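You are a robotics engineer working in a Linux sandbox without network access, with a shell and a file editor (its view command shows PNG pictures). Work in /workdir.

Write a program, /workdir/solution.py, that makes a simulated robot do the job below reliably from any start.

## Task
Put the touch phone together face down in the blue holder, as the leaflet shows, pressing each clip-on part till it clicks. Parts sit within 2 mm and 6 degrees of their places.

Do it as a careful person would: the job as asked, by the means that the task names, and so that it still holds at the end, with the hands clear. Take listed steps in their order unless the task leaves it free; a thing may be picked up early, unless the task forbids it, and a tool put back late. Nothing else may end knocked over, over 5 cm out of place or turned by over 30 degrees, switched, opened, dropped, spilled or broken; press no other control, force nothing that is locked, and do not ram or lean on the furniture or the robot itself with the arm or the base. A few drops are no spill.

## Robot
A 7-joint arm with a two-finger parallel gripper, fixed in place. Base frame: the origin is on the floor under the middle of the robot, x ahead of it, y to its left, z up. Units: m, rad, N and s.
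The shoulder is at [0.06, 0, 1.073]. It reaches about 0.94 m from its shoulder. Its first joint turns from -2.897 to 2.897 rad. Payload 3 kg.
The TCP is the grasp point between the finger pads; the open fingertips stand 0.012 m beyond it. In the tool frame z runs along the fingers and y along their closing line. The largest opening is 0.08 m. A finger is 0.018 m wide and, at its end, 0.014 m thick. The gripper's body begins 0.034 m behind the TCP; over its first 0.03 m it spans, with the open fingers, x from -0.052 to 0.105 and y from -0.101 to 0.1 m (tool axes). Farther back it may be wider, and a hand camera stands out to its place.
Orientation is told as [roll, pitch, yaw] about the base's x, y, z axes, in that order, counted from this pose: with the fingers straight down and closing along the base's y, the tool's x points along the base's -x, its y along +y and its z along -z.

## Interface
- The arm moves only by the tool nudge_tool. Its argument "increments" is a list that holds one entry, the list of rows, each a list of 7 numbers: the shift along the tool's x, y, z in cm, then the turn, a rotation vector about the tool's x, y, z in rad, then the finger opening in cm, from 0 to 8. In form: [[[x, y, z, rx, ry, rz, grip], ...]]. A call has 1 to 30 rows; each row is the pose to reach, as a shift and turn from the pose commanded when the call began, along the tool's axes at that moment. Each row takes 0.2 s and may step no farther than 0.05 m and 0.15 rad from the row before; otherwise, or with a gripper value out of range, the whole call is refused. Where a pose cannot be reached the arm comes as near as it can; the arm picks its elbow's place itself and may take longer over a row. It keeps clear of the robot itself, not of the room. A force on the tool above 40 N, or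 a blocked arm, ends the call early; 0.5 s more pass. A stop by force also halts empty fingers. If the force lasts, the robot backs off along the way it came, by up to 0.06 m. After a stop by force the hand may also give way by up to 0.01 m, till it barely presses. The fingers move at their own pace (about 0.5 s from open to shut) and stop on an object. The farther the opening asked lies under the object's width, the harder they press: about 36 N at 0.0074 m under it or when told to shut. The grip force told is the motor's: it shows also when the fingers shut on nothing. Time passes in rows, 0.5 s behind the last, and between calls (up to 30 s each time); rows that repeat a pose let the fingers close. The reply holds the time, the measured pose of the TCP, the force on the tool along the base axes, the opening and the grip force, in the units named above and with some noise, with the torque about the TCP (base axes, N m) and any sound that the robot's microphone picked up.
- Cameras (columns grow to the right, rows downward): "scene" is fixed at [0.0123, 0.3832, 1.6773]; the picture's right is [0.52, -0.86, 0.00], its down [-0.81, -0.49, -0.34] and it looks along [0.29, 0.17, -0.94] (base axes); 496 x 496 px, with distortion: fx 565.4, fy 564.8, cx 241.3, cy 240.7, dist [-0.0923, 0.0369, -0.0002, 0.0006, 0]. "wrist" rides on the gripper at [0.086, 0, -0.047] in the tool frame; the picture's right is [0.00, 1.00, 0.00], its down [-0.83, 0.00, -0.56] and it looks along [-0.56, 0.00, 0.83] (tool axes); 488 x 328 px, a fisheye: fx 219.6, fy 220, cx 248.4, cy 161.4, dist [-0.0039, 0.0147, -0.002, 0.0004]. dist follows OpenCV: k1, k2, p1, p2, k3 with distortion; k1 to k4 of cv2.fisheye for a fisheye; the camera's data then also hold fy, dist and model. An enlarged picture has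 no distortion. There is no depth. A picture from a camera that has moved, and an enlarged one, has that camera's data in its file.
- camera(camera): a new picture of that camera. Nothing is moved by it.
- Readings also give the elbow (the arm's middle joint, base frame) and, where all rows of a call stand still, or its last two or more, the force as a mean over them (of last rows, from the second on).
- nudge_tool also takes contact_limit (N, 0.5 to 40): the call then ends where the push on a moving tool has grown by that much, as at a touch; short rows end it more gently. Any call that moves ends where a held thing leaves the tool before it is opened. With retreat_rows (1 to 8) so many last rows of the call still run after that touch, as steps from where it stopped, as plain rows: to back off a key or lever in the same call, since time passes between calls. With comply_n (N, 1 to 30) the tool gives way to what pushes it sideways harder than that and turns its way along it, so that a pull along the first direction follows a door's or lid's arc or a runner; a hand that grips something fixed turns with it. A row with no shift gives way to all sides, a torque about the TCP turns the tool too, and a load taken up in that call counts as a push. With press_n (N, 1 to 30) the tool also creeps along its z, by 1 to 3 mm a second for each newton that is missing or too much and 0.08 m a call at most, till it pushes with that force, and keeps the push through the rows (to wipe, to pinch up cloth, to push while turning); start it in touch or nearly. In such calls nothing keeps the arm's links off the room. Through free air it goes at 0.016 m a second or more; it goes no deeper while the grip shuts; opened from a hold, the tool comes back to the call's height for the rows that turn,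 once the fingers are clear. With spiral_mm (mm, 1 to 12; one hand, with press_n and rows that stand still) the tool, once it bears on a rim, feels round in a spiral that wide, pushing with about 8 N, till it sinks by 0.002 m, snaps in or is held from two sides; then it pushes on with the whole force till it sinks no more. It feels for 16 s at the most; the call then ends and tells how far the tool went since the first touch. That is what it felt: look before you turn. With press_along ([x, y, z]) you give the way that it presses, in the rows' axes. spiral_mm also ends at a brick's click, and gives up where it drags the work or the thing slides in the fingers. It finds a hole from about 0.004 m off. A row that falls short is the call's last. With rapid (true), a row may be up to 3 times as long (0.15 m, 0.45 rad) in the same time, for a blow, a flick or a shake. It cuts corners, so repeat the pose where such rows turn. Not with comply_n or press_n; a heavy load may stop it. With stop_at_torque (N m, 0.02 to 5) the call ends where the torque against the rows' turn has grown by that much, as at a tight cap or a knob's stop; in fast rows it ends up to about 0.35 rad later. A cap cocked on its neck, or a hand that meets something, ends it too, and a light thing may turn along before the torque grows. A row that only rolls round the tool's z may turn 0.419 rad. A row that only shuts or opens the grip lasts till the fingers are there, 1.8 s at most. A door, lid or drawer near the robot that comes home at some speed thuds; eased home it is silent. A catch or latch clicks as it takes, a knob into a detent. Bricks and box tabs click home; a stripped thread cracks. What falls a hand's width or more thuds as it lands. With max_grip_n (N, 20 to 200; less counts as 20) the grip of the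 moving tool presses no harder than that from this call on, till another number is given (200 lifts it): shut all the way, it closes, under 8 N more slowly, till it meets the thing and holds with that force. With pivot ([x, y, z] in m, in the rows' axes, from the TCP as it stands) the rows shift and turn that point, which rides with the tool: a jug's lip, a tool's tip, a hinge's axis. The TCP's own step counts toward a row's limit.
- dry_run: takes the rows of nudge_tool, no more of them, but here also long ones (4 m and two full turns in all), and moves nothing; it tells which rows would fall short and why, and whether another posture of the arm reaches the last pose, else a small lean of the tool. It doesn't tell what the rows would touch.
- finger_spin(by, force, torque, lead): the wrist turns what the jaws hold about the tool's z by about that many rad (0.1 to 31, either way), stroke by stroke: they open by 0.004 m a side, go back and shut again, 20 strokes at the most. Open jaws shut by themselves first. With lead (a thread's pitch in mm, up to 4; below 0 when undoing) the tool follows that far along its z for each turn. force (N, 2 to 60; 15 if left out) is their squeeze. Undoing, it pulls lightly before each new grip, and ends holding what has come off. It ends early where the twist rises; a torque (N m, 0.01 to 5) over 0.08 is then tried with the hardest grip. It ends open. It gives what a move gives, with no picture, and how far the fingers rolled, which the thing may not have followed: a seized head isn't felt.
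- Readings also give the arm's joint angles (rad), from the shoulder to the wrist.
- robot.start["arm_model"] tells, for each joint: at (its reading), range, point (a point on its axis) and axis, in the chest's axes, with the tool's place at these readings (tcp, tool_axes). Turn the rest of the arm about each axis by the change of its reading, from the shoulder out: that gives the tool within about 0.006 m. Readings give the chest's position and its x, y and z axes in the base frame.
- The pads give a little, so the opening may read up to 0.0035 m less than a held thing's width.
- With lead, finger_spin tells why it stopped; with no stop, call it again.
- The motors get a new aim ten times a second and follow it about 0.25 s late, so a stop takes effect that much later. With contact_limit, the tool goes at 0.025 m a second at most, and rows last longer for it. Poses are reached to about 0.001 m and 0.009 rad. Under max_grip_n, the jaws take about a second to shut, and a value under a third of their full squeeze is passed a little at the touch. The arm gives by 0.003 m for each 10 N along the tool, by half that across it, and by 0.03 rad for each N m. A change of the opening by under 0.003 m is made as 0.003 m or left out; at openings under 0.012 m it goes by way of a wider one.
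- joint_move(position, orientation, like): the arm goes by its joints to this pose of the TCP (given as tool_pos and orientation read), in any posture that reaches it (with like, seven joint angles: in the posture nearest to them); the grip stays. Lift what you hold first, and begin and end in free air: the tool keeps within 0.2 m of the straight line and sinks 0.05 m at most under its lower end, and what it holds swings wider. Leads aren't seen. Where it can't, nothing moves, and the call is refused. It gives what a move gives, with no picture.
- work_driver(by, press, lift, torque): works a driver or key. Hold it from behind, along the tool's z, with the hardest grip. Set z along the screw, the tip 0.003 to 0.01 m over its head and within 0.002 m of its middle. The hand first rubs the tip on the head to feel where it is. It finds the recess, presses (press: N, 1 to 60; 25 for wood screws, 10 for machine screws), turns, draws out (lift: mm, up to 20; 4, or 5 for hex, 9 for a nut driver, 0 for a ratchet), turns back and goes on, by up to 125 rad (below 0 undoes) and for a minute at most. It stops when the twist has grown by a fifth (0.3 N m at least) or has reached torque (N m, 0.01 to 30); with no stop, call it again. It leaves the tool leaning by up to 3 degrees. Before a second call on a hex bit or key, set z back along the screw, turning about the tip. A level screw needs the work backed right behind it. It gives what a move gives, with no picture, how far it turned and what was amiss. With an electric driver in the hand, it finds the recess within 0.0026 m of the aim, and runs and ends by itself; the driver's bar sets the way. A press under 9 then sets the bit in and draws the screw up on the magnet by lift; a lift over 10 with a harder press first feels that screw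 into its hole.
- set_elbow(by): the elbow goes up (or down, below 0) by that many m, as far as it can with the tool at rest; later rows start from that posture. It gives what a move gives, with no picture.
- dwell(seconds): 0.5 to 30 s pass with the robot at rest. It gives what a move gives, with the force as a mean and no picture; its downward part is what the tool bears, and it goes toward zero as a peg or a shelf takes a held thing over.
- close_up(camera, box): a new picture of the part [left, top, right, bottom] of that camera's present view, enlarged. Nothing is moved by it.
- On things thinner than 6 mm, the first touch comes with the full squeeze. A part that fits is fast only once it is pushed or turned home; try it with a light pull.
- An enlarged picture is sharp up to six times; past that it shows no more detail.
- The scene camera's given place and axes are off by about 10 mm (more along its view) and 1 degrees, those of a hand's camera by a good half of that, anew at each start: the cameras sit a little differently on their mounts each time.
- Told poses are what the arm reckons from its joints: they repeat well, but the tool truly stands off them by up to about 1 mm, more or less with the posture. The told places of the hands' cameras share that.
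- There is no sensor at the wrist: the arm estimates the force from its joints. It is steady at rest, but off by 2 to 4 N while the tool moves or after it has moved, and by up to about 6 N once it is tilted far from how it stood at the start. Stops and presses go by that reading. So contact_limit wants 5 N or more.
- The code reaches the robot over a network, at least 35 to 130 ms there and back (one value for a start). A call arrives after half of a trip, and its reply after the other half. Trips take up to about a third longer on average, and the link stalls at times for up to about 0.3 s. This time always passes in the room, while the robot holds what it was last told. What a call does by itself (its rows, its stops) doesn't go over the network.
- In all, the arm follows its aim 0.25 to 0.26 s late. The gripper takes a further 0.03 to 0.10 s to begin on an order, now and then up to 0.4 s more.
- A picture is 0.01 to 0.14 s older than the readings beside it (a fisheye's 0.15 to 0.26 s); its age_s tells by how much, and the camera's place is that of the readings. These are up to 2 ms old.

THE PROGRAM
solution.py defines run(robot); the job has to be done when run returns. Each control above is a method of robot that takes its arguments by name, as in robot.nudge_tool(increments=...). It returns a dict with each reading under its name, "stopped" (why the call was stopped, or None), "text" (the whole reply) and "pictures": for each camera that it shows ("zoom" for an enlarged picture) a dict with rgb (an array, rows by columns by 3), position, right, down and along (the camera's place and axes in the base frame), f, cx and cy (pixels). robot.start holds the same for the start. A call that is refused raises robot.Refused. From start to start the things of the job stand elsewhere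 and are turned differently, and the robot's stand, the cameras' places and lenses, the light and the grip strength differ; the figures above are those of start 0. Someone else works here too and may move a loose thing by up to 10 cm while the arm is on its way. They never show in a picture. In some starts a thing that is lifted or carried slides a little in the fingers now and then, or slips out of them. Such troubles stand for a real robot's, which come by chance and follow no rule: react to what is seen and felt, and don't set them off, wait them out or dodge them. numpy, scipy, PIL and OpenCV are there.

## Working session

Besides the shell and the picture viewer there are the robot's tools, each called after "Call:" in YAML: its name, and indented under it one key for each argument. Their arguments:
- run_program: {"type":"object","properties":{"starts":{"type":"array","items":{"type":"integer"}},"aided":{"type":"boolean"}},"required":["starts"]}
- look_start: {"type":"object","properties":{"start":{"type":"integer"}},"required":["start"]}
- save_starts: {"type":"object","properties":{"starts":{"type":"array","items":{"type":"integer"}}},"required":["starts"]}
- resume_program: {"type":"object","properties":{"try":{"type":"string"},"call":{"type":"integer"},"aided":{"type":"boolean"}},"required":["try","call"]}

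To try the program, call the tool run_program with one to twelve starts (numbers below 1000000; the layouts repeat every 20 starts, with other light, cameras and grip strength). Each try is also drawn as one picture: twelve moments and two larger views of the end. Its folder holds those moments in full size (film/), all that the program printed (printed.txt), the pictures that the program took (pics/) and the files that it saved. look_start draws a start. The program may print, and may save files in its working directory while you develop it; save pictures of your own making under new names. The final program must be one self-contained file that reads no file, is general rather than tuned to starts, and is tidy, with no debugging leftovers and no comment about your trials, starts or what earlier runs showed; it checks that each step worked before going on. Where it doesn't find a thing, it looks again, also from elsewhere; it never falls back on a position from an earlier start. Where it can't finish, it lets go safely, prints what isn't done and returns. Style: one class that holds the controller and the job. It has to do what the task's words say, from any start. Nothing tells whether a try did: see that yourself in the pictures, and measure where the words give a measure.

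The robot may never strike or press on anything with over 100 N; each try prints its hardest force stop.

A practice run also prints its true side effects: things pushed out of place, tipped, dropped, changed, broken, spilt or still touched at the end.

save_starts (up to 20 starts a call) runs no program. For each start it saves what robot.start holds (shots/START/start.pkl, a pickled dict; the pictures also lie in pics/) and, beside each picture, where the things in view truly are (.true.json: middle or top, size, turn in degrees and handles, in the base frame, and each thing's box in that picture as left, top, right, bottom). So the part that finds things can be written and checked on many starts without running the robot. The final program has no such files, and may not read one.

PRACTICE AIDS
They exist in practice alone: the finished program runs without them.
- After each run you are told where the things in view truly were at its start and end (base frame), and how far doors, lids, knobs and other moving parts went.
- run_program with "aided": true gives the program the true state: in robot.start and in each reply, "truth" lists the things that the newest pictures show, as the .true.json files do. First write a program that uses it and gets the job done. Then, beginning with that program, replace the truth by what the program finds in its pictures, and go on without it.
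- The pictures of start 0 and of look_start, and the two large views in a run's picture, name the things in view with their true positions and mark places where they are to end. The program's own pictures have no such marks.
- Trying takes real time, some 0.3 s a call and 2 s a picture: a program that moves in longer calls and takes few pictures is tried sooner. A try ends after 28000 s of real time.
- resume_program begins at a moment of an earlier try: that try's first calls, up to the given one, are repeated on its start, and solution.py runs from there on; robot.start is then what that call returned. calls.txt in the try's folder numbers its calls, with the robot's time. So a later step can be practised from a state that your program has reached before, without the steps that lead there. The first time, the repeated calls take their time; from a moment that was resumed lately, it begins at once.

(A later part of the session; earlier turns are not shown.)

```bash
cd /workdir && cat src/c_job.py | head -520
```

```text
@dataclass
class Part:
    """How a part is held and where it goes; lengths in mm."""
    name: str
    base: str        # the thing that carries its seat
    seat: tuple      # in the base's frame
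    turn: float      # of the hand against the part: 0 closes the jaws across the phone
    width: float     # between the jaws
    hold: float      # height of the fingertips over the part's underside
    floor: float     # the lowest the fingertips may go, in the base's frame
    top: float       # height of its top
    clips: bool = False
    period: float = 2 * np.pi   # the turn after which it looks the same
    sunken: bool = False        # its seat lies so far under `floor` that it needs a short grip
    hollow: float = 0.0         # how far its middle lies under its top
    aside: float = 0.0          # how far off its middle the jaws take it

    @property
    def drawing(self):
        return DRAWINGS[self.name]

    def grip(self, attempt):
        """The usual way to hold the part, then others for where the fingers find no room."""
        length = 2 * self.drawing.half_size[1 if self.turn else 0] / MM
        crosswise = [replace(self, turn=ALONG - self.turn, width=length)] if length < 60 else []
        shifted = [replace(self, aside=side * max(0.3 * length, 8)) for side in (1, -1)]
        grips = [self, *crosswise, *shifted]
        return grips[attempt % len(grips)]


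ALONG = -np.pi / 2
PARTS = [
    Part("touch panel", "holder", (0, 0, 0), 0, 58, -0.5, 0.9, 4.5, hollow=3.1),
    Part("display module", "touch panel", (0, 0, 1.4), 0, 49.6, -1.4, 5.3, 3.0),
    Part("home button", "touch panel", (-45.9, 0, 1.4), ALONG, 8, -1.2, 6.8, 3.0, False, np.pi, True),
    Part("earpiece", "touch panel", (45.9, 0, 1.4), ALONG, 6, -1.2, 6.8, 3.0, False, np.pi, True),
    Part("main board", "touch panel", (0, 0, 4.5), 0, 49.6, -3.0, 5.3, 1.2),
    Part("camera", "main board", (44, 8, 1.2), 0, 9, 0.5, 3.9, 7.1, True, np.pi / 2),
    Part("shield can", "main board", (-2, 0, 1.2), 0, 18, -2.3, 2.1, 2.3, True, np.pi),
    Part("inner frame", "touch panel", (0, 0, 4.5), 0, 58, 0.3, 5.0, 4.5, True),
    Part("coin motor", "inner frame", (43.9, -13, 4.5), ALONG, 10, -1.0, 7.8, 3.3, period=0.01),
    Part("ringer", "inner frame", (-45.9, 0, 4.5), ALONG, 10, -0.5, 6.8, 3.8, period=np.pi),
    Part("memory card", "inner frame", (24, 15, 6.1), 0, 11, -3.1, 8.0, 1.1, True),
    Part("sim card", "inner frame", (24, -11, 6.1), 0, 25, -3.2, 8.0, 0.85, True),
    Part("battery", "inner frame", (-12, 0, 4.5), 0, 37.6, 0.0, 6.8, 4.7, True),
    Part("back cover", "inner frame", (0, 0, 5.5), 0, 58, 0.3, 6.0, 5.3, True),
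]

TOOL = pose(z=0.012) @ np.diag([1.0, -1, -1, 1])   # the TCP's frame in the hand's
SHOULDER = np.array([0.06, 0.0, 1.073])
STRETCH = 0.7194       # from the shoulder to the wrist, with the elbow straight
WRIST = 0.219, 0.088   # the wrist's height over the fingertips, and its offset toward the shoulder
REACH = 0.785          # level distance from the shoulder at which the hand works with ease
HOLDER_HEIGHT = 0.758  # a first guess; it is then felt
CRUISE = 0.026         # height of the fingertips over the holder while the hand travels
BEHIND = 0.012         # a part farther behind the holder's middle is too near the leaflet
LEAFLET = 0.135, 0.35  # room for the gripper's body behind the holder's middle, and its gain with height
BODY = [(x, y, 0.046) for x in (-0.052, 0.105) for y in (-0.101, 0.101)]   # its lower corners
LEAN = 0.2             # the hand's greatest tilt at a part that lies aslant
SHORT_GRIP = 1.9 * MM  # so much of a part's height the fingers cover in a short grip
DISPLAY_TOP = 3.7 * MM  # over the touch panel's underside
PROUD = 1.3 * MM       # a clip-on part stands this much too high until it has clicked

# Postures: the fingertips' distance and height from the shoulder, the shoulder's and elbow's angle.
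AT_EASE = 0.46, -0.05, -0.25, 2.45
TUCKED = (-0.074, 0.367, -1.15, 1.6), (0.035, 0.323, -1.15, 1.9), (-0.035, 0.428, -0.9, 1.3)

# How far a pose may differ from the expected one: x, y, z, roll, pitch, yaw.
LYING = np.array([2 * MM, 2 * MM, 1 * MM, 0.002, 0.002, 0.05])
SEATED = np.array([0.5 * MM, 0.5 * MM, 0.1 * MM, 0.001, 0.001, 0.01])
LOOSE = np.array([1 * MM, 1 * MM, 1 * MM, 0.05, 0.05, 0.05])
HELD = np.array([0.6 * MM, 0.4 * MM, 0.15 * MM, 0.005, 0.01, 0.01])


def outward(frame):
    """The level direction from the shoulder to a pose, and the distance."""
    way = (frame[:3, 3] - SHOULDER) * (1, 1, 0)
    return way / np.linalg.norm(way), np.linalg.norm(way)


def bearing(frame):
    way, _ = outward(frame)
    return np.arctan2(way[1], way[0])


def heading(frame):
    """The hand's yaw in a pose, counted from the middle of the last joint's range."""
    return wrap(yaw_of(frame) - bearing(frame) - 1.25 * np.pi)


def reachable(target, spare=3 * MM):
    """A hand pose, leaned outward about the fingertips as far as the arm needs to get there."""
    way, _ = outward(target)
    leaned = target.copy()
    for angle in np.arange(0, 0.35, 0.003):
        lean = Rotation.from_rotvec(angle * np.cross(way, UP)).as_matrix()
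        leaned[:3, :3] = lean @ target[:3, :3]
        wrist = apply(leaned, WRIST[0] * UP) - WRIST[1] * lean @ way
        if np.linalg.norm(wrist - SHOULDER) < STRETCH - spare:
            break
    return leaned


def sag(frame, opening):
    """How far the lowest corner of the leaning fingertips lies under their middle."""
    return np.abs(frame[2, :2]) @ (0.007, opening / 2 + 0.008)


def upright(frame):
    return pose(*frame[:3, 3], yaw_of(frame))


def apart(a, b):
    """The level distance between two poses."""
    return np.linalg.norm(a[:2, 3] - b[:2, 3])


class Trouble(Exception):
    """A step that could not be done."""


class PhoneAssembler:
    """Controls the arm and does the job.

    The hand's frame lies between the fingertips, with z up and x toward the hand camera.
    """

    def __init__(self, robot):
        self.robot = robot
        self.clicked = False
        self.read(robot.start)
        self.aim, self.unsure, self.opening = self.hand, False, 0.08
        self.fisheye = robot.start["pictures"]["wrist"]
        self.mount = np.linalg.inv(self.hand) @ View(self.fisheye).told
        self.sightings = 1      # how many readings went into the hand camera's `mount`
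        self.correction = np.eye(4)
        self.level = HOLDER_HEIGHT
        self.overview = []      # the survey's pictures, each with the spot it shows
        self.placed = {}        # poses of the holder and of the parts in it
        self.stands = {}        # poses of the emptied stands, by their parts
        self.pulled = {}        # how far trays were drawn forward, by the stands that served
        self.held = None        # pose of the part in the fingers, in the hand's frame
        self.first_look = None  # its picture from before it was lifted

    def note(self, *words):
        pass

    # Moving

    def listen(self, reply):
        self.clicked |= any(line.startswith("heard") and ("snap" in line or "click" in line)
                            for line in reply["text"].splitlines())
        return reply

    def read(self, reply):
        self.reply = self.listen(reply)
        tool = np.eye(4)
        tool[:3, :3] = Rotation.from_euler("xyz", reply["orientation"]).as_matrix() * (-1, 1, -1)
        tool[:3, 3] = reply["tool_pos"]
        self.hand = tool @ np.linalg.inv(TOOL)

    def nudge(self, steps, **options):
        rows = [[*map(float, step[:3] * 100), *map(float, step[3:]), self.opening * 100]
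                for step in steps]
        self.read(self.robot.nudge_tool(increments=[rows], **options))

    def move(self, *targets, pace=0.03, trust=0.35, **options):
        """Goes straight through poses, `pace` a row, and tells whether it got there unstopped.

        Rows count from the commanded pose, which is not told: `aim` keeps track of it, and is
        drawn toward the measured pose by the share `trust`.
        """
        path = [self.aim @ TOOL]
        for target in targets:
            start, step = path[-1], between(path[-1], target @ TOOL)
            count = int(max(np.linalg.norm(step[:3]) / pace, np.linalg.norm(step[3:]) / 0.12)) + 1
            path += [start @ twist(step * min(k / count, 1)) for k in range(1, count + 2)]
        for first in range(0, len(path) - 1, 24):
            rows = path[first + 1:first + 25]
            self.nudge([between(path[first], row) for row in rows + rows[-1:]], **options)
            if self.reply["stopped"]:
                self.aim, self.unsure = self.hand, True
                return False
        error = between(targets[-1], self.hand)
        if self.unsure or (trust and np.linalg.norm(error[:3]) > 2.5 * MM):
            trust, self.unsure = 1, False
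        self.aim = targets[-1] @ twist(error * trust)
        return True

    def rise(self, height, pace=0.01):
        return self.move(pose(z=height) @ self.aim, pace=pace)

    def take_posture(self, posture, toward, yaw):
        """Moves by the joints to a posture that faces a bearing; tells whether there was a way."""
        distance, height, shoulder, elbow = posture
        target = pose(*SHOULDER, toward) @ pose(distance, 0, height, yaw - toward)
        tool = target @ TOOL
        angles = Rotation.from_matrix(tool[:3, :3] * (-1, 1, -1)).as_euler("xyz")
        like = np.array([toward, shoulder, 0, elbow, 0, np.pi - shoulder - elbow,
                         -wrap(yaw - toward - 1.25 * np.pi) - np.pi / 4])
        try:
            self.read(self.robot.joint_move(position=tool[:3, 3].tolist(),
                                            orientation=angles.tolist(), like=like.tolist()))
        except self.robot.Refused:
            return False
        self.aim, self.unsure = self.hand, True
        return True

    def swing(self, target):
        """Swings the arm, high over the table, till it faces a pose at ease.

        If the scene camera's post is in the way, the hand passes over the shoulder.
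        """
        if self.hand[2, 3] < self.level + 0.18:
            back = -outward(self.hand)[0] * max(0.0, outward(self.hand)[1] - 0.55)
            self.move(pose(z=0.05) @ self.aim,
                      pose(*back[:2], self.level + 0.22 - self.aim[2, 3]) @ self.aim)
        detours = itertools.product(bearing(self.hand) + np.array([0, -0.4, 0.4, -0.8]), TUCKED)
        while not self.take_posture(AT_EASE, bearing(target), yaw_of(target)):
            self.note("DETOUR")
            if not any(self.take_posture(posture, toward, yaw_of(self.hand))
                       for toward, posture in detours):
                return

    def crowding(self, target):
        """By how much the gripper's body would come too near the leaflet in a pose."""
        _, y, z = apply(np.linalg.inv(self.placed["holder"]) @ target, BODY).T
        return max(0.0, *(y - LEAFLET[0] - LEAFLET[1] * (z - BODY[0][2])))

    def travel(self, target, *via):
        """Goes to a pose by way of the cruising height, gently if it carries a part."""
        height = self.level + CRUISE
        for _ in range(2):
            first, last = (pose(z=max(0.0, height - end[2, 3])) @ end for end in (self.aim, target))
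            path = [first, *via] if first[2, 3] > self.aim[2, 3] + 3 * MM else [*via]
            turn = heading(target) - heading(first)
            if abs(turn) > 2.8:
                path.append(reachable(upright(first) @ pose(yaw=turn / 2)))
            if target[2, 3] < height:
                path.append(last)
            if not self.move(*path, target, pace=0.03 if self.held is None else 0.016):
                raise Trouble(f"the arm was stopped on its way: {self.reply['stopped']}")
            error = between(target, self.hand)
            if np.linalg.norm(error[:3]) < 0.02 and np.linalg.norm(error[3:]) < 0.2:
                return
            self.note("SHORT", error * 1000)
            self.swing(target)
        raise Trouble("a place is out of the arm's reach")

    def settle(self, target, within):
        """Comes down onto a pose, and anew while the joints stick too far off it along x, y or z.

        Tells whether the way was free.
        """
        for attempt in range(6):
            path = [target @ pose(z=4 * MM)] if attempt else []
            if not self.move(*path, target, pace=2.5 * MM, contact_limit=7):
                return False
            error = between(target, self.hand)
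            self.note("settle", error * 1000)
            if np.all(np.abs(error[:3]) < np.multiply(within, MM * (1 + 0.15 * attempt))):
                break
        return True

    def set_opening(self, opening, **options):
        self.opening = float(np.clip(opening, 0, 0.08))
        self.nudge([np.zeros(6)] * 6, **options)

    def feel(self, depth):
        """Lowers the hand slowly by up to `depth`; tells whether it touched something."""
        return not self.move(pose(z=-depth) @ self.aim, pace=0.7 * MM, trust=0, contact_limit=6)

    # Looking

    def close_up(self, spot, radius):
        """An enlarged picture of the surroundings of a point, from where the hand is."""
        wide = View(self.fisheye)
        wide.frame = self.hand @ self.mount @ self.correction
        size = np.array(wide.rgb.shape[1::-1])
        middle = np.clip(wide.project(spot), 30, size - 30)
        distance = np.linalg.norm(spot - wide.frame[:3, 3])
        half = max(30, wide.lens["f"] * np.arctan(radius / distance))
        corners = np.r_[np.maximum(middle - half, 0), np.minimum(middle + half, size)]
        reply = self.listen(self.robot.close_up(camera="wrist", box=[int(c) for c in corners]))
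        return View(reply["pictures"]["zoom"], self.correction)

    def look(self, spot, radius, yaw, ahead, height):
        """Photographs a point with the fingertips `ahead` of it and `height` over it.

        A picture is older than the pose told with it, so it counts only if the arm stood still.
        """
        target = pose(*spot, yaw) @ pose(-ahead, 0, height)
        target[2, 3] = max(target[2, 3], self.level + CRUISE)
        way, distance = outward(target)
        target[:3, 3] -= way * max(0.0, distance - REACH - 0.01)
        if "holder" in self.placed:
            target[:3, 3] -= self.placed["holder"][:3, 1] * self.crowding(target)
        self.opening = 0.08
        self.travel(target)
        for allowed in (0.6, 0.8, 1.0):
            time.sleep(0.3)
            view = self.close_up(spot, radius)
            drift = between(self.hand @ self.mount, view.told)
            self.note("drift", drift * 1000)
            if np.linalg.norm(drift[:3] + 0.1 * np.cross(drift[3:], UP)) < allowed * MM:
                self.sightings += 1
                self.mount = self.mount @ twist(drift / min(self.sightings, 15))
                break
            self.read(self.robot.dwell(seconds=0.5))
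        return view

    def look_over(self, drawing, place, turn, margin=5 * MM, slanting=True):
        """Steep and slanting views of a thing, with the hand turned as it is to work there."""
        yaw, middle = yaw_of(place) + turn, apply(place, drawing.height * UP)
        if drawing.radius > 0.045:
            ends = [apply(place, (x, 0, drawing.height)) for x in (-0.028, 0.028)]
            views = [self.look(end, 0.042 + margin, yaw, 0.06, 0.05) for end in ends]
        else:
            views = [self.look(middle, drawing.radius + margin, yaw, 0.065, 0.04)]
        if slanting:
            views.append(self.look(middle, 0.8 * drawing.radius + margin, yaw, 0.0, 0.03))
        return views

    def wide_views(self):
        """Pictures of the table from both cameras, with the arm in one place after another."""
        yield View(self.robot.start["pictures"]["scene"])
        for angle in (1.0, 0.3, 1.7, -0.4, -1.1):
            self.swing(pose(*SHOULDER, angle) @ pose(0.5, yaw=np.pi))
            for camera in ("scene", "wrist"):
                yield View(self.robot.camera(camera=camera)["pictures"][camera])

    def find_holder(self):
        """Finds the holder in a wide view and confirms it from above."""
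        outline = HOLDER.without(HOLDER.mark > 0)
        for wide in self.wide_views():
            eye, sight = wide.frame[:3, 3], wide.frame[:3, 2]
            middle = pose(*eye + sight * (self.level - eye[2]) / sight[2])
            for score, guess in scan(outline, [wide], middle, (0.55, 0.55),
                                     np.radians(np.arange(0, 180, 4)), 3 * MM, count=4):
                colours, seen = wide.sample(apply(guess, outline.points * 0.7)[None])
                blue = np.mean(likeness(tone(colours), "blue") * seen)
                way, distance = outward(guess)
                if score < 0.45 or blue < 0.4 or not 0.3 < distance < 0.87:
                    continue
                if guess[:3, 1] @ way < 0:
                    guess = guess @ pose(yaw=np.pi)
                self.swing(guess @ pose(yaw=ALONG))
                view = self.look(guess[:3, 3], 0.11, yaw_of(guess) + ALONG, 0.02, 0.15)
                guesses = [guess @ pose(z=z * MM, yaw=yaw)
                           for z in range(-24, 25, 6) for yaw in (0, np.pi)]
                score, place = best_match(HOLDER, [view], guesses, (0.05, 0.05),
                                          turns_within(HOLDER, 0.14, MM), MM)
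                self.note("holder", score, place[:3, 3] * 1000, np.degrees(yaw_of(place)), outward(place)[1] * 1000)
                if score > 0.45:
                    return pose(*place[:2, 3], self.level, yaw_of(place))
        raise Trouble("the holder was not found")

    def calibrate_camera(self, holder, views, stations, doubt):
        """Adds views of the holder, fits the hand camera's mounting to them, and tells its pose."""
        for turns in ((0.3, ALONG), (0.0, -1.2), (-0.4, -1.9)):
            new = [self.look(apply(holder, (x, 0, 0)), 0.075 + doubt, yaw_of(holder) + turn,
                             ahead, height) for turn in turns for x, ahead, height in stations]
            correction, result = calibrate(HOLDER, views + new, holder, doubt)
            self.note("calibrated", between(np.eye(4), correction) * 1000, result)
            if result.quality > 0.65:
                self.correction = correction
                views += new
                return upright(result.place)
        raise Trouble("the hand camera could not be calibrated")

    def measure_holder(self):
        """Finds the holder, feels its height, and calibrates the hand camera on it."""
        views, high = [], ((0, 0.07, 0.11), (0, -0.02, 0.09))
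        holder = self.calibrate_camera(self.find_holder(), views, high, 24 * MM)
        self.opening = 0.0
        self.travel(pose(z=0.04) @ reachable(holder @ pose(y=-0.012, z=-0.02), 5 * MM))
        if not self.feel(0.04):
            raise Trouble("the holder's top was not felt")
        self.level = holder[2, 3] = self.hand[2, 3] - sag(self.hand, 0)
        self.note("level", self.level, self.reply["ft_force"])
        low = (0.03, 0.06, 0.05), (-0.03, 0.06, 0.05), (0.02, -0.01, 0.04)
        self.placed["holder"] = self.calibrate_camera(holder, views, low, 3 * MM)

    def survey(self):
        """Photographs the work area from above."""
        rows = (-0.01, (0.2, 0.01, -0.18)), (-0.14, (-0.18, 0.01, 0.2))
        spots = [self.placed["holder"] @ pose(x, y, -2 * MM) for y, xs in rows for x in xs]
        self.overview = [(spot, self.look(spot[:3, 3], 0.115, yaw_of(spot) + ALONG, 0.03, 0.15))
                         for spot in spots]

    def candidates(self, drawing, pictures, half=(0.115, 0.1), astray=False):
        """The likeliest places of a thing in pictures from above, best first."""
        holder = self.placed["holder"]
        cell = (1.5 if drawing.large else 0.8) * MM
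        turns = turns_within(drawing, np.pi if astray else 0.2, cell)
        peaks = [peak for spot, view in pictures for z in ((-12, 0, 12) if astray else (0,))
                 for peak in scan(drawing, [view], spot @ pose(z=z * MM), half, turns, cell, 2)]
        chosen = []
        for score, place in sorted(peaks, key=lambda peak: -peak[0]):
            new = all(apart(place, other) > 0.012 for _, other in chosen)
            if score > 0.4 and new and between(holder, place)[1] < 0.08:
                chosen.append((score, place))
        self.note("candidates", " ".join("%.2f%s" % (s, between(holder, p)[[0, 1, 2, 5]] * 1000) for s, p in chosen[:3]))
        return [place for _, place in chosen[:3]]

    def match(self, drawing, views, guess, half, heights, spread=None):
        """Searches views for a thing round a guess, and measures it; None if it is not there."""
        cell = (0.6 if drawing.large else 0.3) * MM
        score, near = best_match(drawing, views, [guess @ pose(z=z * MM) for z in heights],
                                 (half, half), turns_within(drawing, 0.15, cell), cell)
        if spread is None:
            result = fit_aslant(drawing, views, near)
            score, _ = scan(drawing, views, result.place, (cell, cell), [0], cell)[0]
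        else:
            result = fit(drawing, views, near, spread, reach=0.8 * MM)
        self.note("match", drawing, score, between(guess, result.place) * 1000, result)
        needed = 1.55 if drawing.large and spread is None else 1.7
        sure = result.weakest > 0.4 and score + result.quality + result.weakest / 2 > needed
        return result.place if sure else None

    def right_way_round(self, part, place):
        """Of the poses in which a part looks the same, the one nearest to the holder's turn."""
        turn = wrap(yaw_of(place) - yaw_of(self.placed["holder"]))
        return place @ pose(yaw=wrap(turn, part.period) - turn)

    def measure(self, part, guess, astray):
        """The exact pose of a loose part that is about at `guess`, or None."""
        guess = self.right_way_round(part, guess)
        if astray:
            guess[2, 3] = self.level - 3 * MM
            askew = between(self.placed["holder"], upright(guess))[5]
            turn = np.clip(askew + part.turn, ALONG - 0.4, 0.4) - askew
            views = self.look_over(part.drawing, guess, turn, 15 * MM)
            place = self.match(part.drawing, views, guess, 12 * MM, np.arange(-16, 18, 1.2))
        else:
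            views = self.look_over(part.drawing, guess, part.turn, 7 * MM)
            place = self.match(part.drawing, views, guess, 6 * MM, np.arange(-1.6, 1.7, 0.8), LYING)
        return None if place is None else self.right_way_round(part, place)

    def inspect(self, part):
        """The pose of a part if it lies in or about its seat, else None."""
        seat = self.seat_of(part)
        views = self.look_over(part.drawing, seat, part.turn)
        for spread in (LOOSE, None):
            place = self.match(part.drawing, views, seat, 4 * MM, np.arange(0, 4.1, 0.7), spread)
            if place is not None:
                return self.right_way_round(part, place)
        return None

    def guesses(self, part, last_seen):
        """Places to look for a part at, likeliest first, and whether it would lie astray there."""
        if last_seen is not None:
            for stand in self.stands.values():
                if apart(stand, last_seen) < 0.01:
                    yield stand, False
            spot = pose(*last_seen[:2, 3], self.level - 2 * MM, yaw_of(self.placed["holder"]))
            radius = part.drawing.radius + 0.04
            for turn in (ALONG, 0):
                view = self.look(spot[:3, 3], radius, yaw_of(spot) + turn, 0.08, radius + 0.01)
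                for guess in self.candidates(part.drawing, [(spot, view)], (0.04, 0.04), True)[:2]:
                    yield guess, True
        elif self.overview:
            for guess in self.candidates(part.drawing, self.overview)[:2]:
                yield guess, False
        for astray in (False, True):
            self.survey()
            for guess in self.candidates(part.drawing, self.overview, astray=astray):
                yield guess, astray

    def locate(self, part, last_seen):
        """The exact pose of a part, brought within reach."""
        if last_seen is not None and apart(last_seen, self.seat_of(part)) < 0.015:
            place = self.inspect(part)
            if place is not None:
                return place
        for guess, astray in self.guesses(part, last_seen):
            place = self.measure(part, guess, astray)
            shift = None if place is None or astray else self.bring_near(place)
            if shift is not None:
                place = self.measure(part, shift @ place, astray)
            if place is not None:
                if not astray:
                    self.stands.setdefault(part.name, upright(place))
                return place
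        raise Trouble(f"the {part.name} was not found")

    # Trays

    def bring_near(self, place):
        """Draws a part's tray forward if the part is out of reach or too near the leaflet."""
        holder = self.placed["holder"]
        forward = -holder[:3, 1]
        x, y = between(holder, place)[:2]
        distance = max(0.0, y - BEHIND)
        while outward(pose(*forward * distance) @ place)[1] > REACH and distance < 0.13:
            distance += 2 * MM
        name = "touch panel" if x < 0 else "inner frame"
        if distance < 3 * MM or name not in self.stands or abs(x) < 0.1:
            return None
        self.note("pull", distance)
        self.slide_tray(name, forward * (distance + 3 * MM))
        return pose(*forward * (distance + 3 * MM))

    def find_stand(self, name):
        """The exact pose of a large part's empty stand."""
        expected = self.stands[name]
        for attempt in range(3):
            guess = expected
            if attempt:
                self.survey()
                guess = min(self.candidates(STAND, self.overview), default=expected,
                            key=lambda place: apart(expected, place))
            views = self.look_over(STAND, guess, 0, 10 * MM)
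            place = self.match(STAND, views, guess, 8 * MM, np.arange(-1, 5.1, 1), LYING)
            if place is not None:
                return pose(*place[:2, 3], expected[2, 3], yaw_of(place))
        raise Trouble(f"the stand of the {name} was not found")
```

```bash
cd /workdir && sed -n 520,820p src/c_job.py
```

```text
    def slide_tray(self, name, way):
        """Grips an empty stand and moves its tray along the table."""
        stand = self.find_stand(name)
        self.opening = 0.06
        self.travel(reachable(pose(z=8 * MM) @ stand))
        self.feel(13 * MM)
        self.set_opening(0, max_grip_n=20)
        width = self.reply["grip_width"]
        self.note("stand", width)
        moved = 0.032 < width < 0.039 and self.move(pose(*way) @ self.aim, pace=0.008, trust=0)
        self.set_opening(width + 0.012)
        self.rise(0.02)
        self.overview = []
        if not moved:
            raise Trouble(f"the tray of the {name} could not be moved")
        for other, place in self.stands.items():
            if abs(between(stand, place)[0]) < 0.04:
                self.stands[other] = pose(*way) @ place
        self.stands[name] = pose(*way) @ stand
        self.pulled[name] = self.pulled.get(name, 0) + way

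    # Parts

    def seat_of(self, part):
        return self.placed[part.base] @ pose(*np.multiply(part.seat, MM))

    def floor_of(self, part):
        return apply(self.placed[part.base], part.floor * MM * UP)[2]

    def gripping(self, part):
        return abs(self.reply["grip_width"] / MM - part.width + 1) < 2.5

    def look_at_held(self, part):
        """A picture of the part in the fingers, with the camera's pose in the hand's frame."""
        if not self.gripping(part):
            raise Trouble(f"the {part.name} is not in the fingers")
        view = self.close_up(apply(self.hand @ self.held, part.drawing.height * UP),
                             0.85 * part.drawing.radius + 7 * MM)
        view.frame = self.mount @ self.correction
        return view

    def grip(self, part, place):
        """Shuts the fingers on a part and measures how it lies in them."""
        self.set_opening(0, max_grip_n=20)
        x, _, z = between(self.hand, place)[:3]
        self.held = pose(x, 0, z, -part.turn)
        self.note("gripped", part.name, self.reply["grip_width"], self.reply["grip_force"], self.reply["ft_force"], self.held[:3, 3] * 1000)
        self.first_look = self.look_at_held(part)
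        x, y, _ = apply(self.held, part.drawing.points).T
        covered = (np.abs(y) > (part.width / 2 - 0.9) * MM) & (np.abs(x) < 0.025)
        spread = HELD[[1, 0, 2, 4, 3, 5]] if part.turn else HELD
        result = fit(part.drawing.without(covered), [self.first_look], self.held, spread)
        self.note("held", part.name, self.reply["grip_width"], between(self.held, result.place) * 1000, result)
        if result.quality > 0.45:
            self.held = result.place

    def pick(self, part, place):
        """Takes hold of a part; tells whether the hand could be set square to it."""
        square = place @ pose(yaw=part.turn) @ pose(part.aside * MM, 0, part.hold * MM)
        tilt = between(upright(square), square)[3:]
        lean = np.clip(tilt, -LEAN, LEAN)
        low_edge = pose(z=-abs(tilt[0] - lean[0]) * part.width * MM / 2)
        target = reachable(low_edge @ upright(square) @ twist(np.r_[0, 0, 0, lean]))
        distance, floor = apart(place, self.seat_of(part)), self.floor_of(part)
        if distance < 0.015 or (distance < part.drawing.radius and place[2, 3] > floor):
            target[2, 3] = max(target[2, 3], floor + sag(target, part.width * MM))
        if self.crowding(target) > 0:
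            raise Trouble(f"the {part.name} lies too near the leaflet")
        self.opening = min(0.08, (part.width + 10) * MM)
        self.travel(target @ pose(z=max(0.012, self.level + CRUISE - target[2, 3])))
        if not self.settle(target, (0.8, 0.4, 0.4)):
            self.note("touched", between(place, self.hand) * 1000)
            if between(low_edge @ place, self.hand)[2] > max(0.6 * part.top, 0.8) * MM:
                raise Trouble(f"the fingers found no room beside the {part.name}")
        self.grip(part, place)
        return np.allclose(tilt, lean, atol=0.03)

    def bring_over(self, part, goal):
        """Carries the held part over a goal, and allows for its having sunk in the fingers.

        From the side trays it comes in along the holder's length, not over the small parts.
        """
        x = between(self.placed["holder"], self.hand)[0]
        via = [reachable(self.placed["holder"] @ pose(0.7 * x, 0, CRUISE))] if abs(x) > 0.14 else []
        self.travel(pose(z=0.017) @ reachable(goal @ np.linalg.inv(self.held)), *via)
        time.sleep(0.2)
        view = self.look_at_held(part)
        x, _, z = view.frame[:3, 3] - apply(self.held, part.drawing.height * UP)
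        sunk = slide_between(part.drawing, self.held, self.first_look, view) * z / x
        self.note("SUNK" if abs(sunk) > 0.5 * MM else "hold", part.name, sunk * 1000, view)
        if not -0.6 * MM < sunk < (part.top - part.hold) * MM:
            raise Trouble(f"the {part.name} has shifted in the fingers")
        if sunk > 0.5 * MM:
            self.held = pose(z=-sunk) @ self.held

    def lower(self, part, goal, floor):
        """Lowers the held part onto a goal, as far as the fingertips have room."""
        down = goal @ np.linalg.inv(self.held)
        lowest = max(down[2, 3], floor) + sag(reachable(down), part.width * MM)
        start = max(down[2, 3] + (8 if part.base == "holder" else 4.5) * MM, lowest + 2 * MM)
        if not self.settle(pose(z=start - down[2, 3]) @ reachable(down), (0.28, 0.28, 1)):
            raise Trouble(f"the {part.name} did not get down to its place")
        touched = self.feel(self.hand[2, 3] - lowest)
        self.note("lowered", part.name, touched, between(down, self.hand) * 1000, (self.hand[2, 3] - lowest) * 1000, self.reply["ft_force"])

    def shorten_grip(self, part):
        """Lays a part on the display, near its seat, and takes it anew by its upper edge."""
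        rest = self.placed[part.base] @ pose(0.35 * part.seat[0] * MM, 0, DISPLAY_TOP)
        target = rest @ pose(z=part.top * MM - SHORT_GRIP, yaw=part.turn)
        self.bring_over(part, rest)
        self.lower(part, rest, target[2, 3])
        self.open_jaws()
        self.settle(reachable(target), (1, 1, 0.35))
        self.grip(part, rest)
        self.rise(4.5 * MM, pace=2 * MM)

    def put(self, part):
        """Takes the held part to its seat."""
        seat = self.seat_of(part) @ pose(z=PROUD * part.clips)
        if part.sunken:
            self.shorten_grip(part)
        else:
            self.bring_over(part, seat)
        self.lower(part, seat, self.floor_of(part))

    def set_down(self, part):
        """Lays the part in the fingers on its stand, or on a larger one if it is very small."""
        own = part.drawing.radius > 0.007 and part.name in self.stands
        stand = self.stands.get(part.name if own else "touch panel")
        if stand is not None:
            down = reachable(upright(stand @ np.linalg.inv(self.held)))
            self.travel(pose(z=0.032) @ down)
            self.settle(pose(z=6 * MM) @ down, (0.5, 0.5, 1))
            self.feel(self.hand[2, 3] - down[2, 3] - 0.3 * MM)

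    def open_jaws(self):
        if self.opening == 0:
            self.set_opening(self.reply["grip_width"] + 6 * MM)
        self.held = None

    def let_go(self):
        self.open_jaws()
        self.rise(9 * MM, pace=3 * MM)

    def carry(self, part, well_held):
        """Takes the part in the fingers to its seat, or to a stand if it is badly held.

        Tells about where it was left.
        """
        try:
            if not (self.rise(7 * MM, pace=2 * MM) and self.rise(0.02)):
                raise Trouble(f"the {part.name} was not lifted")
            if well_held:
                self.put(part)
            else:
                self.set_down(part)
        except Trouble as trouble:
            self.note("TROUBLE", trouble, between(self.placed["holder"], self.hand) * 1000)
            self.read(self.robot.dwell(seconds=0.5))
            if self.held is not None and self.gripping(part) and not self.clicked:
                with contextlib.suppress(Trouble):
                    self.set_down(part)
        left = self.hand if self.held is None else self.hand @ self.held
        self.let_go()
        return left

    def is_seated(self, part, place):
        seat = self.seat_of(part)
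        points = part.drawing.points
        offsets = apply(np.linalg.inv(seat) @ place, points) - points
        if apart(seat, place) < 0.02: self.note("seated", part.name, between(seat, place) * 1000, offsets[:, 2].max() * 1000)
        return (apart(seat, place) < 1.4 * MM and np.abs(offsets[:, :2]).max() < 2 * MM
                and abs(between(seat, place)[5]) < 0.075
                and offsets[:, 2].max() < 1.3 * MM + PROUD * part.clips)

    def is_near_seat(self, part, place):
        seat = self.seat_of(part)
        return (apart(seat, place) < 4 * MM + 0.25 * part.drawing.radius
                and abs(between(seat, place)[5]) < 0.5)

    def coax(self, part, place, attempt):
        """Slides a part into its seat under a light touch of the shut fingertips."""
        seat, face = self.seat_of(part), place @ pose(z=(part.top - part.hollow) * MM)
        slope = np.linalg.norm(place[2, :2]) * min(0.7 * part.drawing.radius, 8 * MM)
        touch = reachable(upright(pose(z=slope) @ face), 5 * MM)
        touch[2, 3] += sag(touch, 0)
        down = pose(z=-((1.5 if part.clips else 2.5) + 0.6 * attempt) * MM) @ touch
        way = (seat - face)[:2, 3] * (1 + 0.5 * MM / max(apart(seat, face), 0.5 * MM))
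        end = pose(*way) @ down @ pose(yaw=wrap(yaw_of(seat) - yaw_of(place)))
        self.opening = 0.0
        self.travel(pose(z=8 * MM) @ touch)
        if self.settle(pose(z=2.5 * MM) @ touch, (0.7, 0.7, 0.5)):
            self.move(down, end, pace=0.6 * MM, trust=0, contact_limit=15)
        self.note("COAXED", part.name, between(end, self.hand) * 1000, self.reply["ft_force"])
        self.rise(0.012, pace=3 * MM)

    def press(self, part):
        """Presses a part with the shut fingertips, harder step by step, till it clicks."""
        face = self.seat_of(part) @ pose(z=part.top * MM)
        over = pose(z=0.024) @ reachable(pose(z=-0.02) @ face, 5 * MM)
        self.opening = 0.0
        self.travel(pose(z=4 * MM) @ over)
        self.settle(over, (1, 1, 1))
        rest = np.array(self.reply["ft_force"])
        step = np.array([0, 0, -6.5 * MM])
        for force in (12, 18, 23, 27, 30, 33, 34, 34):
            self.unsure = False
            stopped = not self.move(pose(*step) @ self.aim, pace=1.5 * MM, trust=0)
            felt = np.array(self.reply["ft_force"]) - rest
            self.note("press", part.name, (self.hand[2, 3] - face[2, 3]) * 1000, felt, self.clicked)
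            if self.clicked or stopped or self.hand[2, 3] < face[2, 3] - 3 * MM:
                break
            step = np.r_[felt[:2] * 0.12, max(felt[2] - force, -10) * 0.4] * MM
        self.unsure = True
        self.move(pose(z=face[2, 3] + 0.015 - self.aim[2, 3]) @ self.aim, pace=4 * MM)

    def refresh_base(self, part, lying=None):
        """Measures the thing that carries a part's seat, as any touch may have shifted it.

        Edges that are hidden by later parts, or by this one `lying` there, are left out.
        """
        drawing, place, cell = DRAWINGS[part.base], self.placed[part.base], 0.4 * MM
        covers = list(self.placed.items())[list(self.placed).index(part.base) + 1:]
        for name, cover in covers + ([] if lying is None else [(part.name, lying)]):
            points = apply(np.linalg.inv(cover) @ place, drawing.points)[:, :2]
            drawing = drawing.without(np.all(np.abs(points) < DRAWINGS[name].half_size + MM, axis=1))
        if len(drawing.points) < 100:
            return
        for turn in (part.turn, ALONG - part.turn):
            views = self.look_over(drawing, place, turn, slanting=False)
            _, near = best_match(drawing, views, [place], (2.8 * MM, 2.8 * MM),
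                                 turns_within(drawing, 0.03, cell), cell)
            result = fit(drawing, views, near, SEATED)
            self.note("base" if result.quality > 0.7 else "BADBASE", part.base, between(place, result.place) * 1000, result)
            if result.quality > 0.7:
                x, y = result.place[:2, 3]
                self.placed[part.base] = pose(x, y, place[2, 3], yaw_of(result.place))
                return

    def fit_part(self, part):
        """Brings a part home, looking after each step at where it lies."""
        self.refresh_base(part)
        last_seen, misses, nudges, self.clicked = None, 0, 0, False
        for _ in range(20):
            place = last_seen = self.locate(part, last_seen)
            seat, near = self.seat_of(part), self.is_near_seat(part, place)
            if self.is_seated(part, place) or (self.clicked and near):
                if part.clips:
                    self.press(part)
                if self.clicked or not part.clips:
                    x, y, _, _, _, turn = between(seat, place)
                    self.placed[part.name] = seat @ pose(x, y, 0, turn)
                    return
            stuck = misses >= 4 and apart(seat, place) < 1.5 * part.drawing.radius
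            if nudges < 4 and (near or stuck):
                self.coax(part, place, nudges)
                if near:
                    self.refresh_base(part, lying=place)
                last_seen, misses, nudges = seat, 0, nudges + 1
                continue
            grip = part.grip(misses)
            try:
                square = self.pick(grip, place)
            except Trouble as trouble:
                self.note("TROUBLE", trouble, between(self.placed["holder"], self.hand) * 1000)
                self.let_go()
                misses += 1
            else:
                last_seen, misses, nudges = self.carry(grip, square and grip is part), 0, 0
        raise Trouble(f"the {part.name} could not be brought home")

    def assemble(self):
        self.measure_holder()
        for part in PARTS:
            self.fit_part(part)

    def tidy_up(self):
        """Puts the trays back where they stood and takes the hand clear."""
        self.let_go()
        for name, way in list(self.pulled.items()):
            self.slide_tray(name, -way)
        if "holder" in self.placed:
            self.travel(self.placed["holder"] @ pose(0, -0.1, 0.15))

    def do_job(self):
        for step in (self.assemble, self.tidy_up):
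            try:
                step()
            except (Trouble, self.robot.Refused) as trouble:
                print(f"Stopped: {trouble}.")
        missing = [part.name for part in PARTS if part.name not in self.placed]
        print(f"Not fitted: {', '.join(missing)}." if missing else "The phone is put together.")
```

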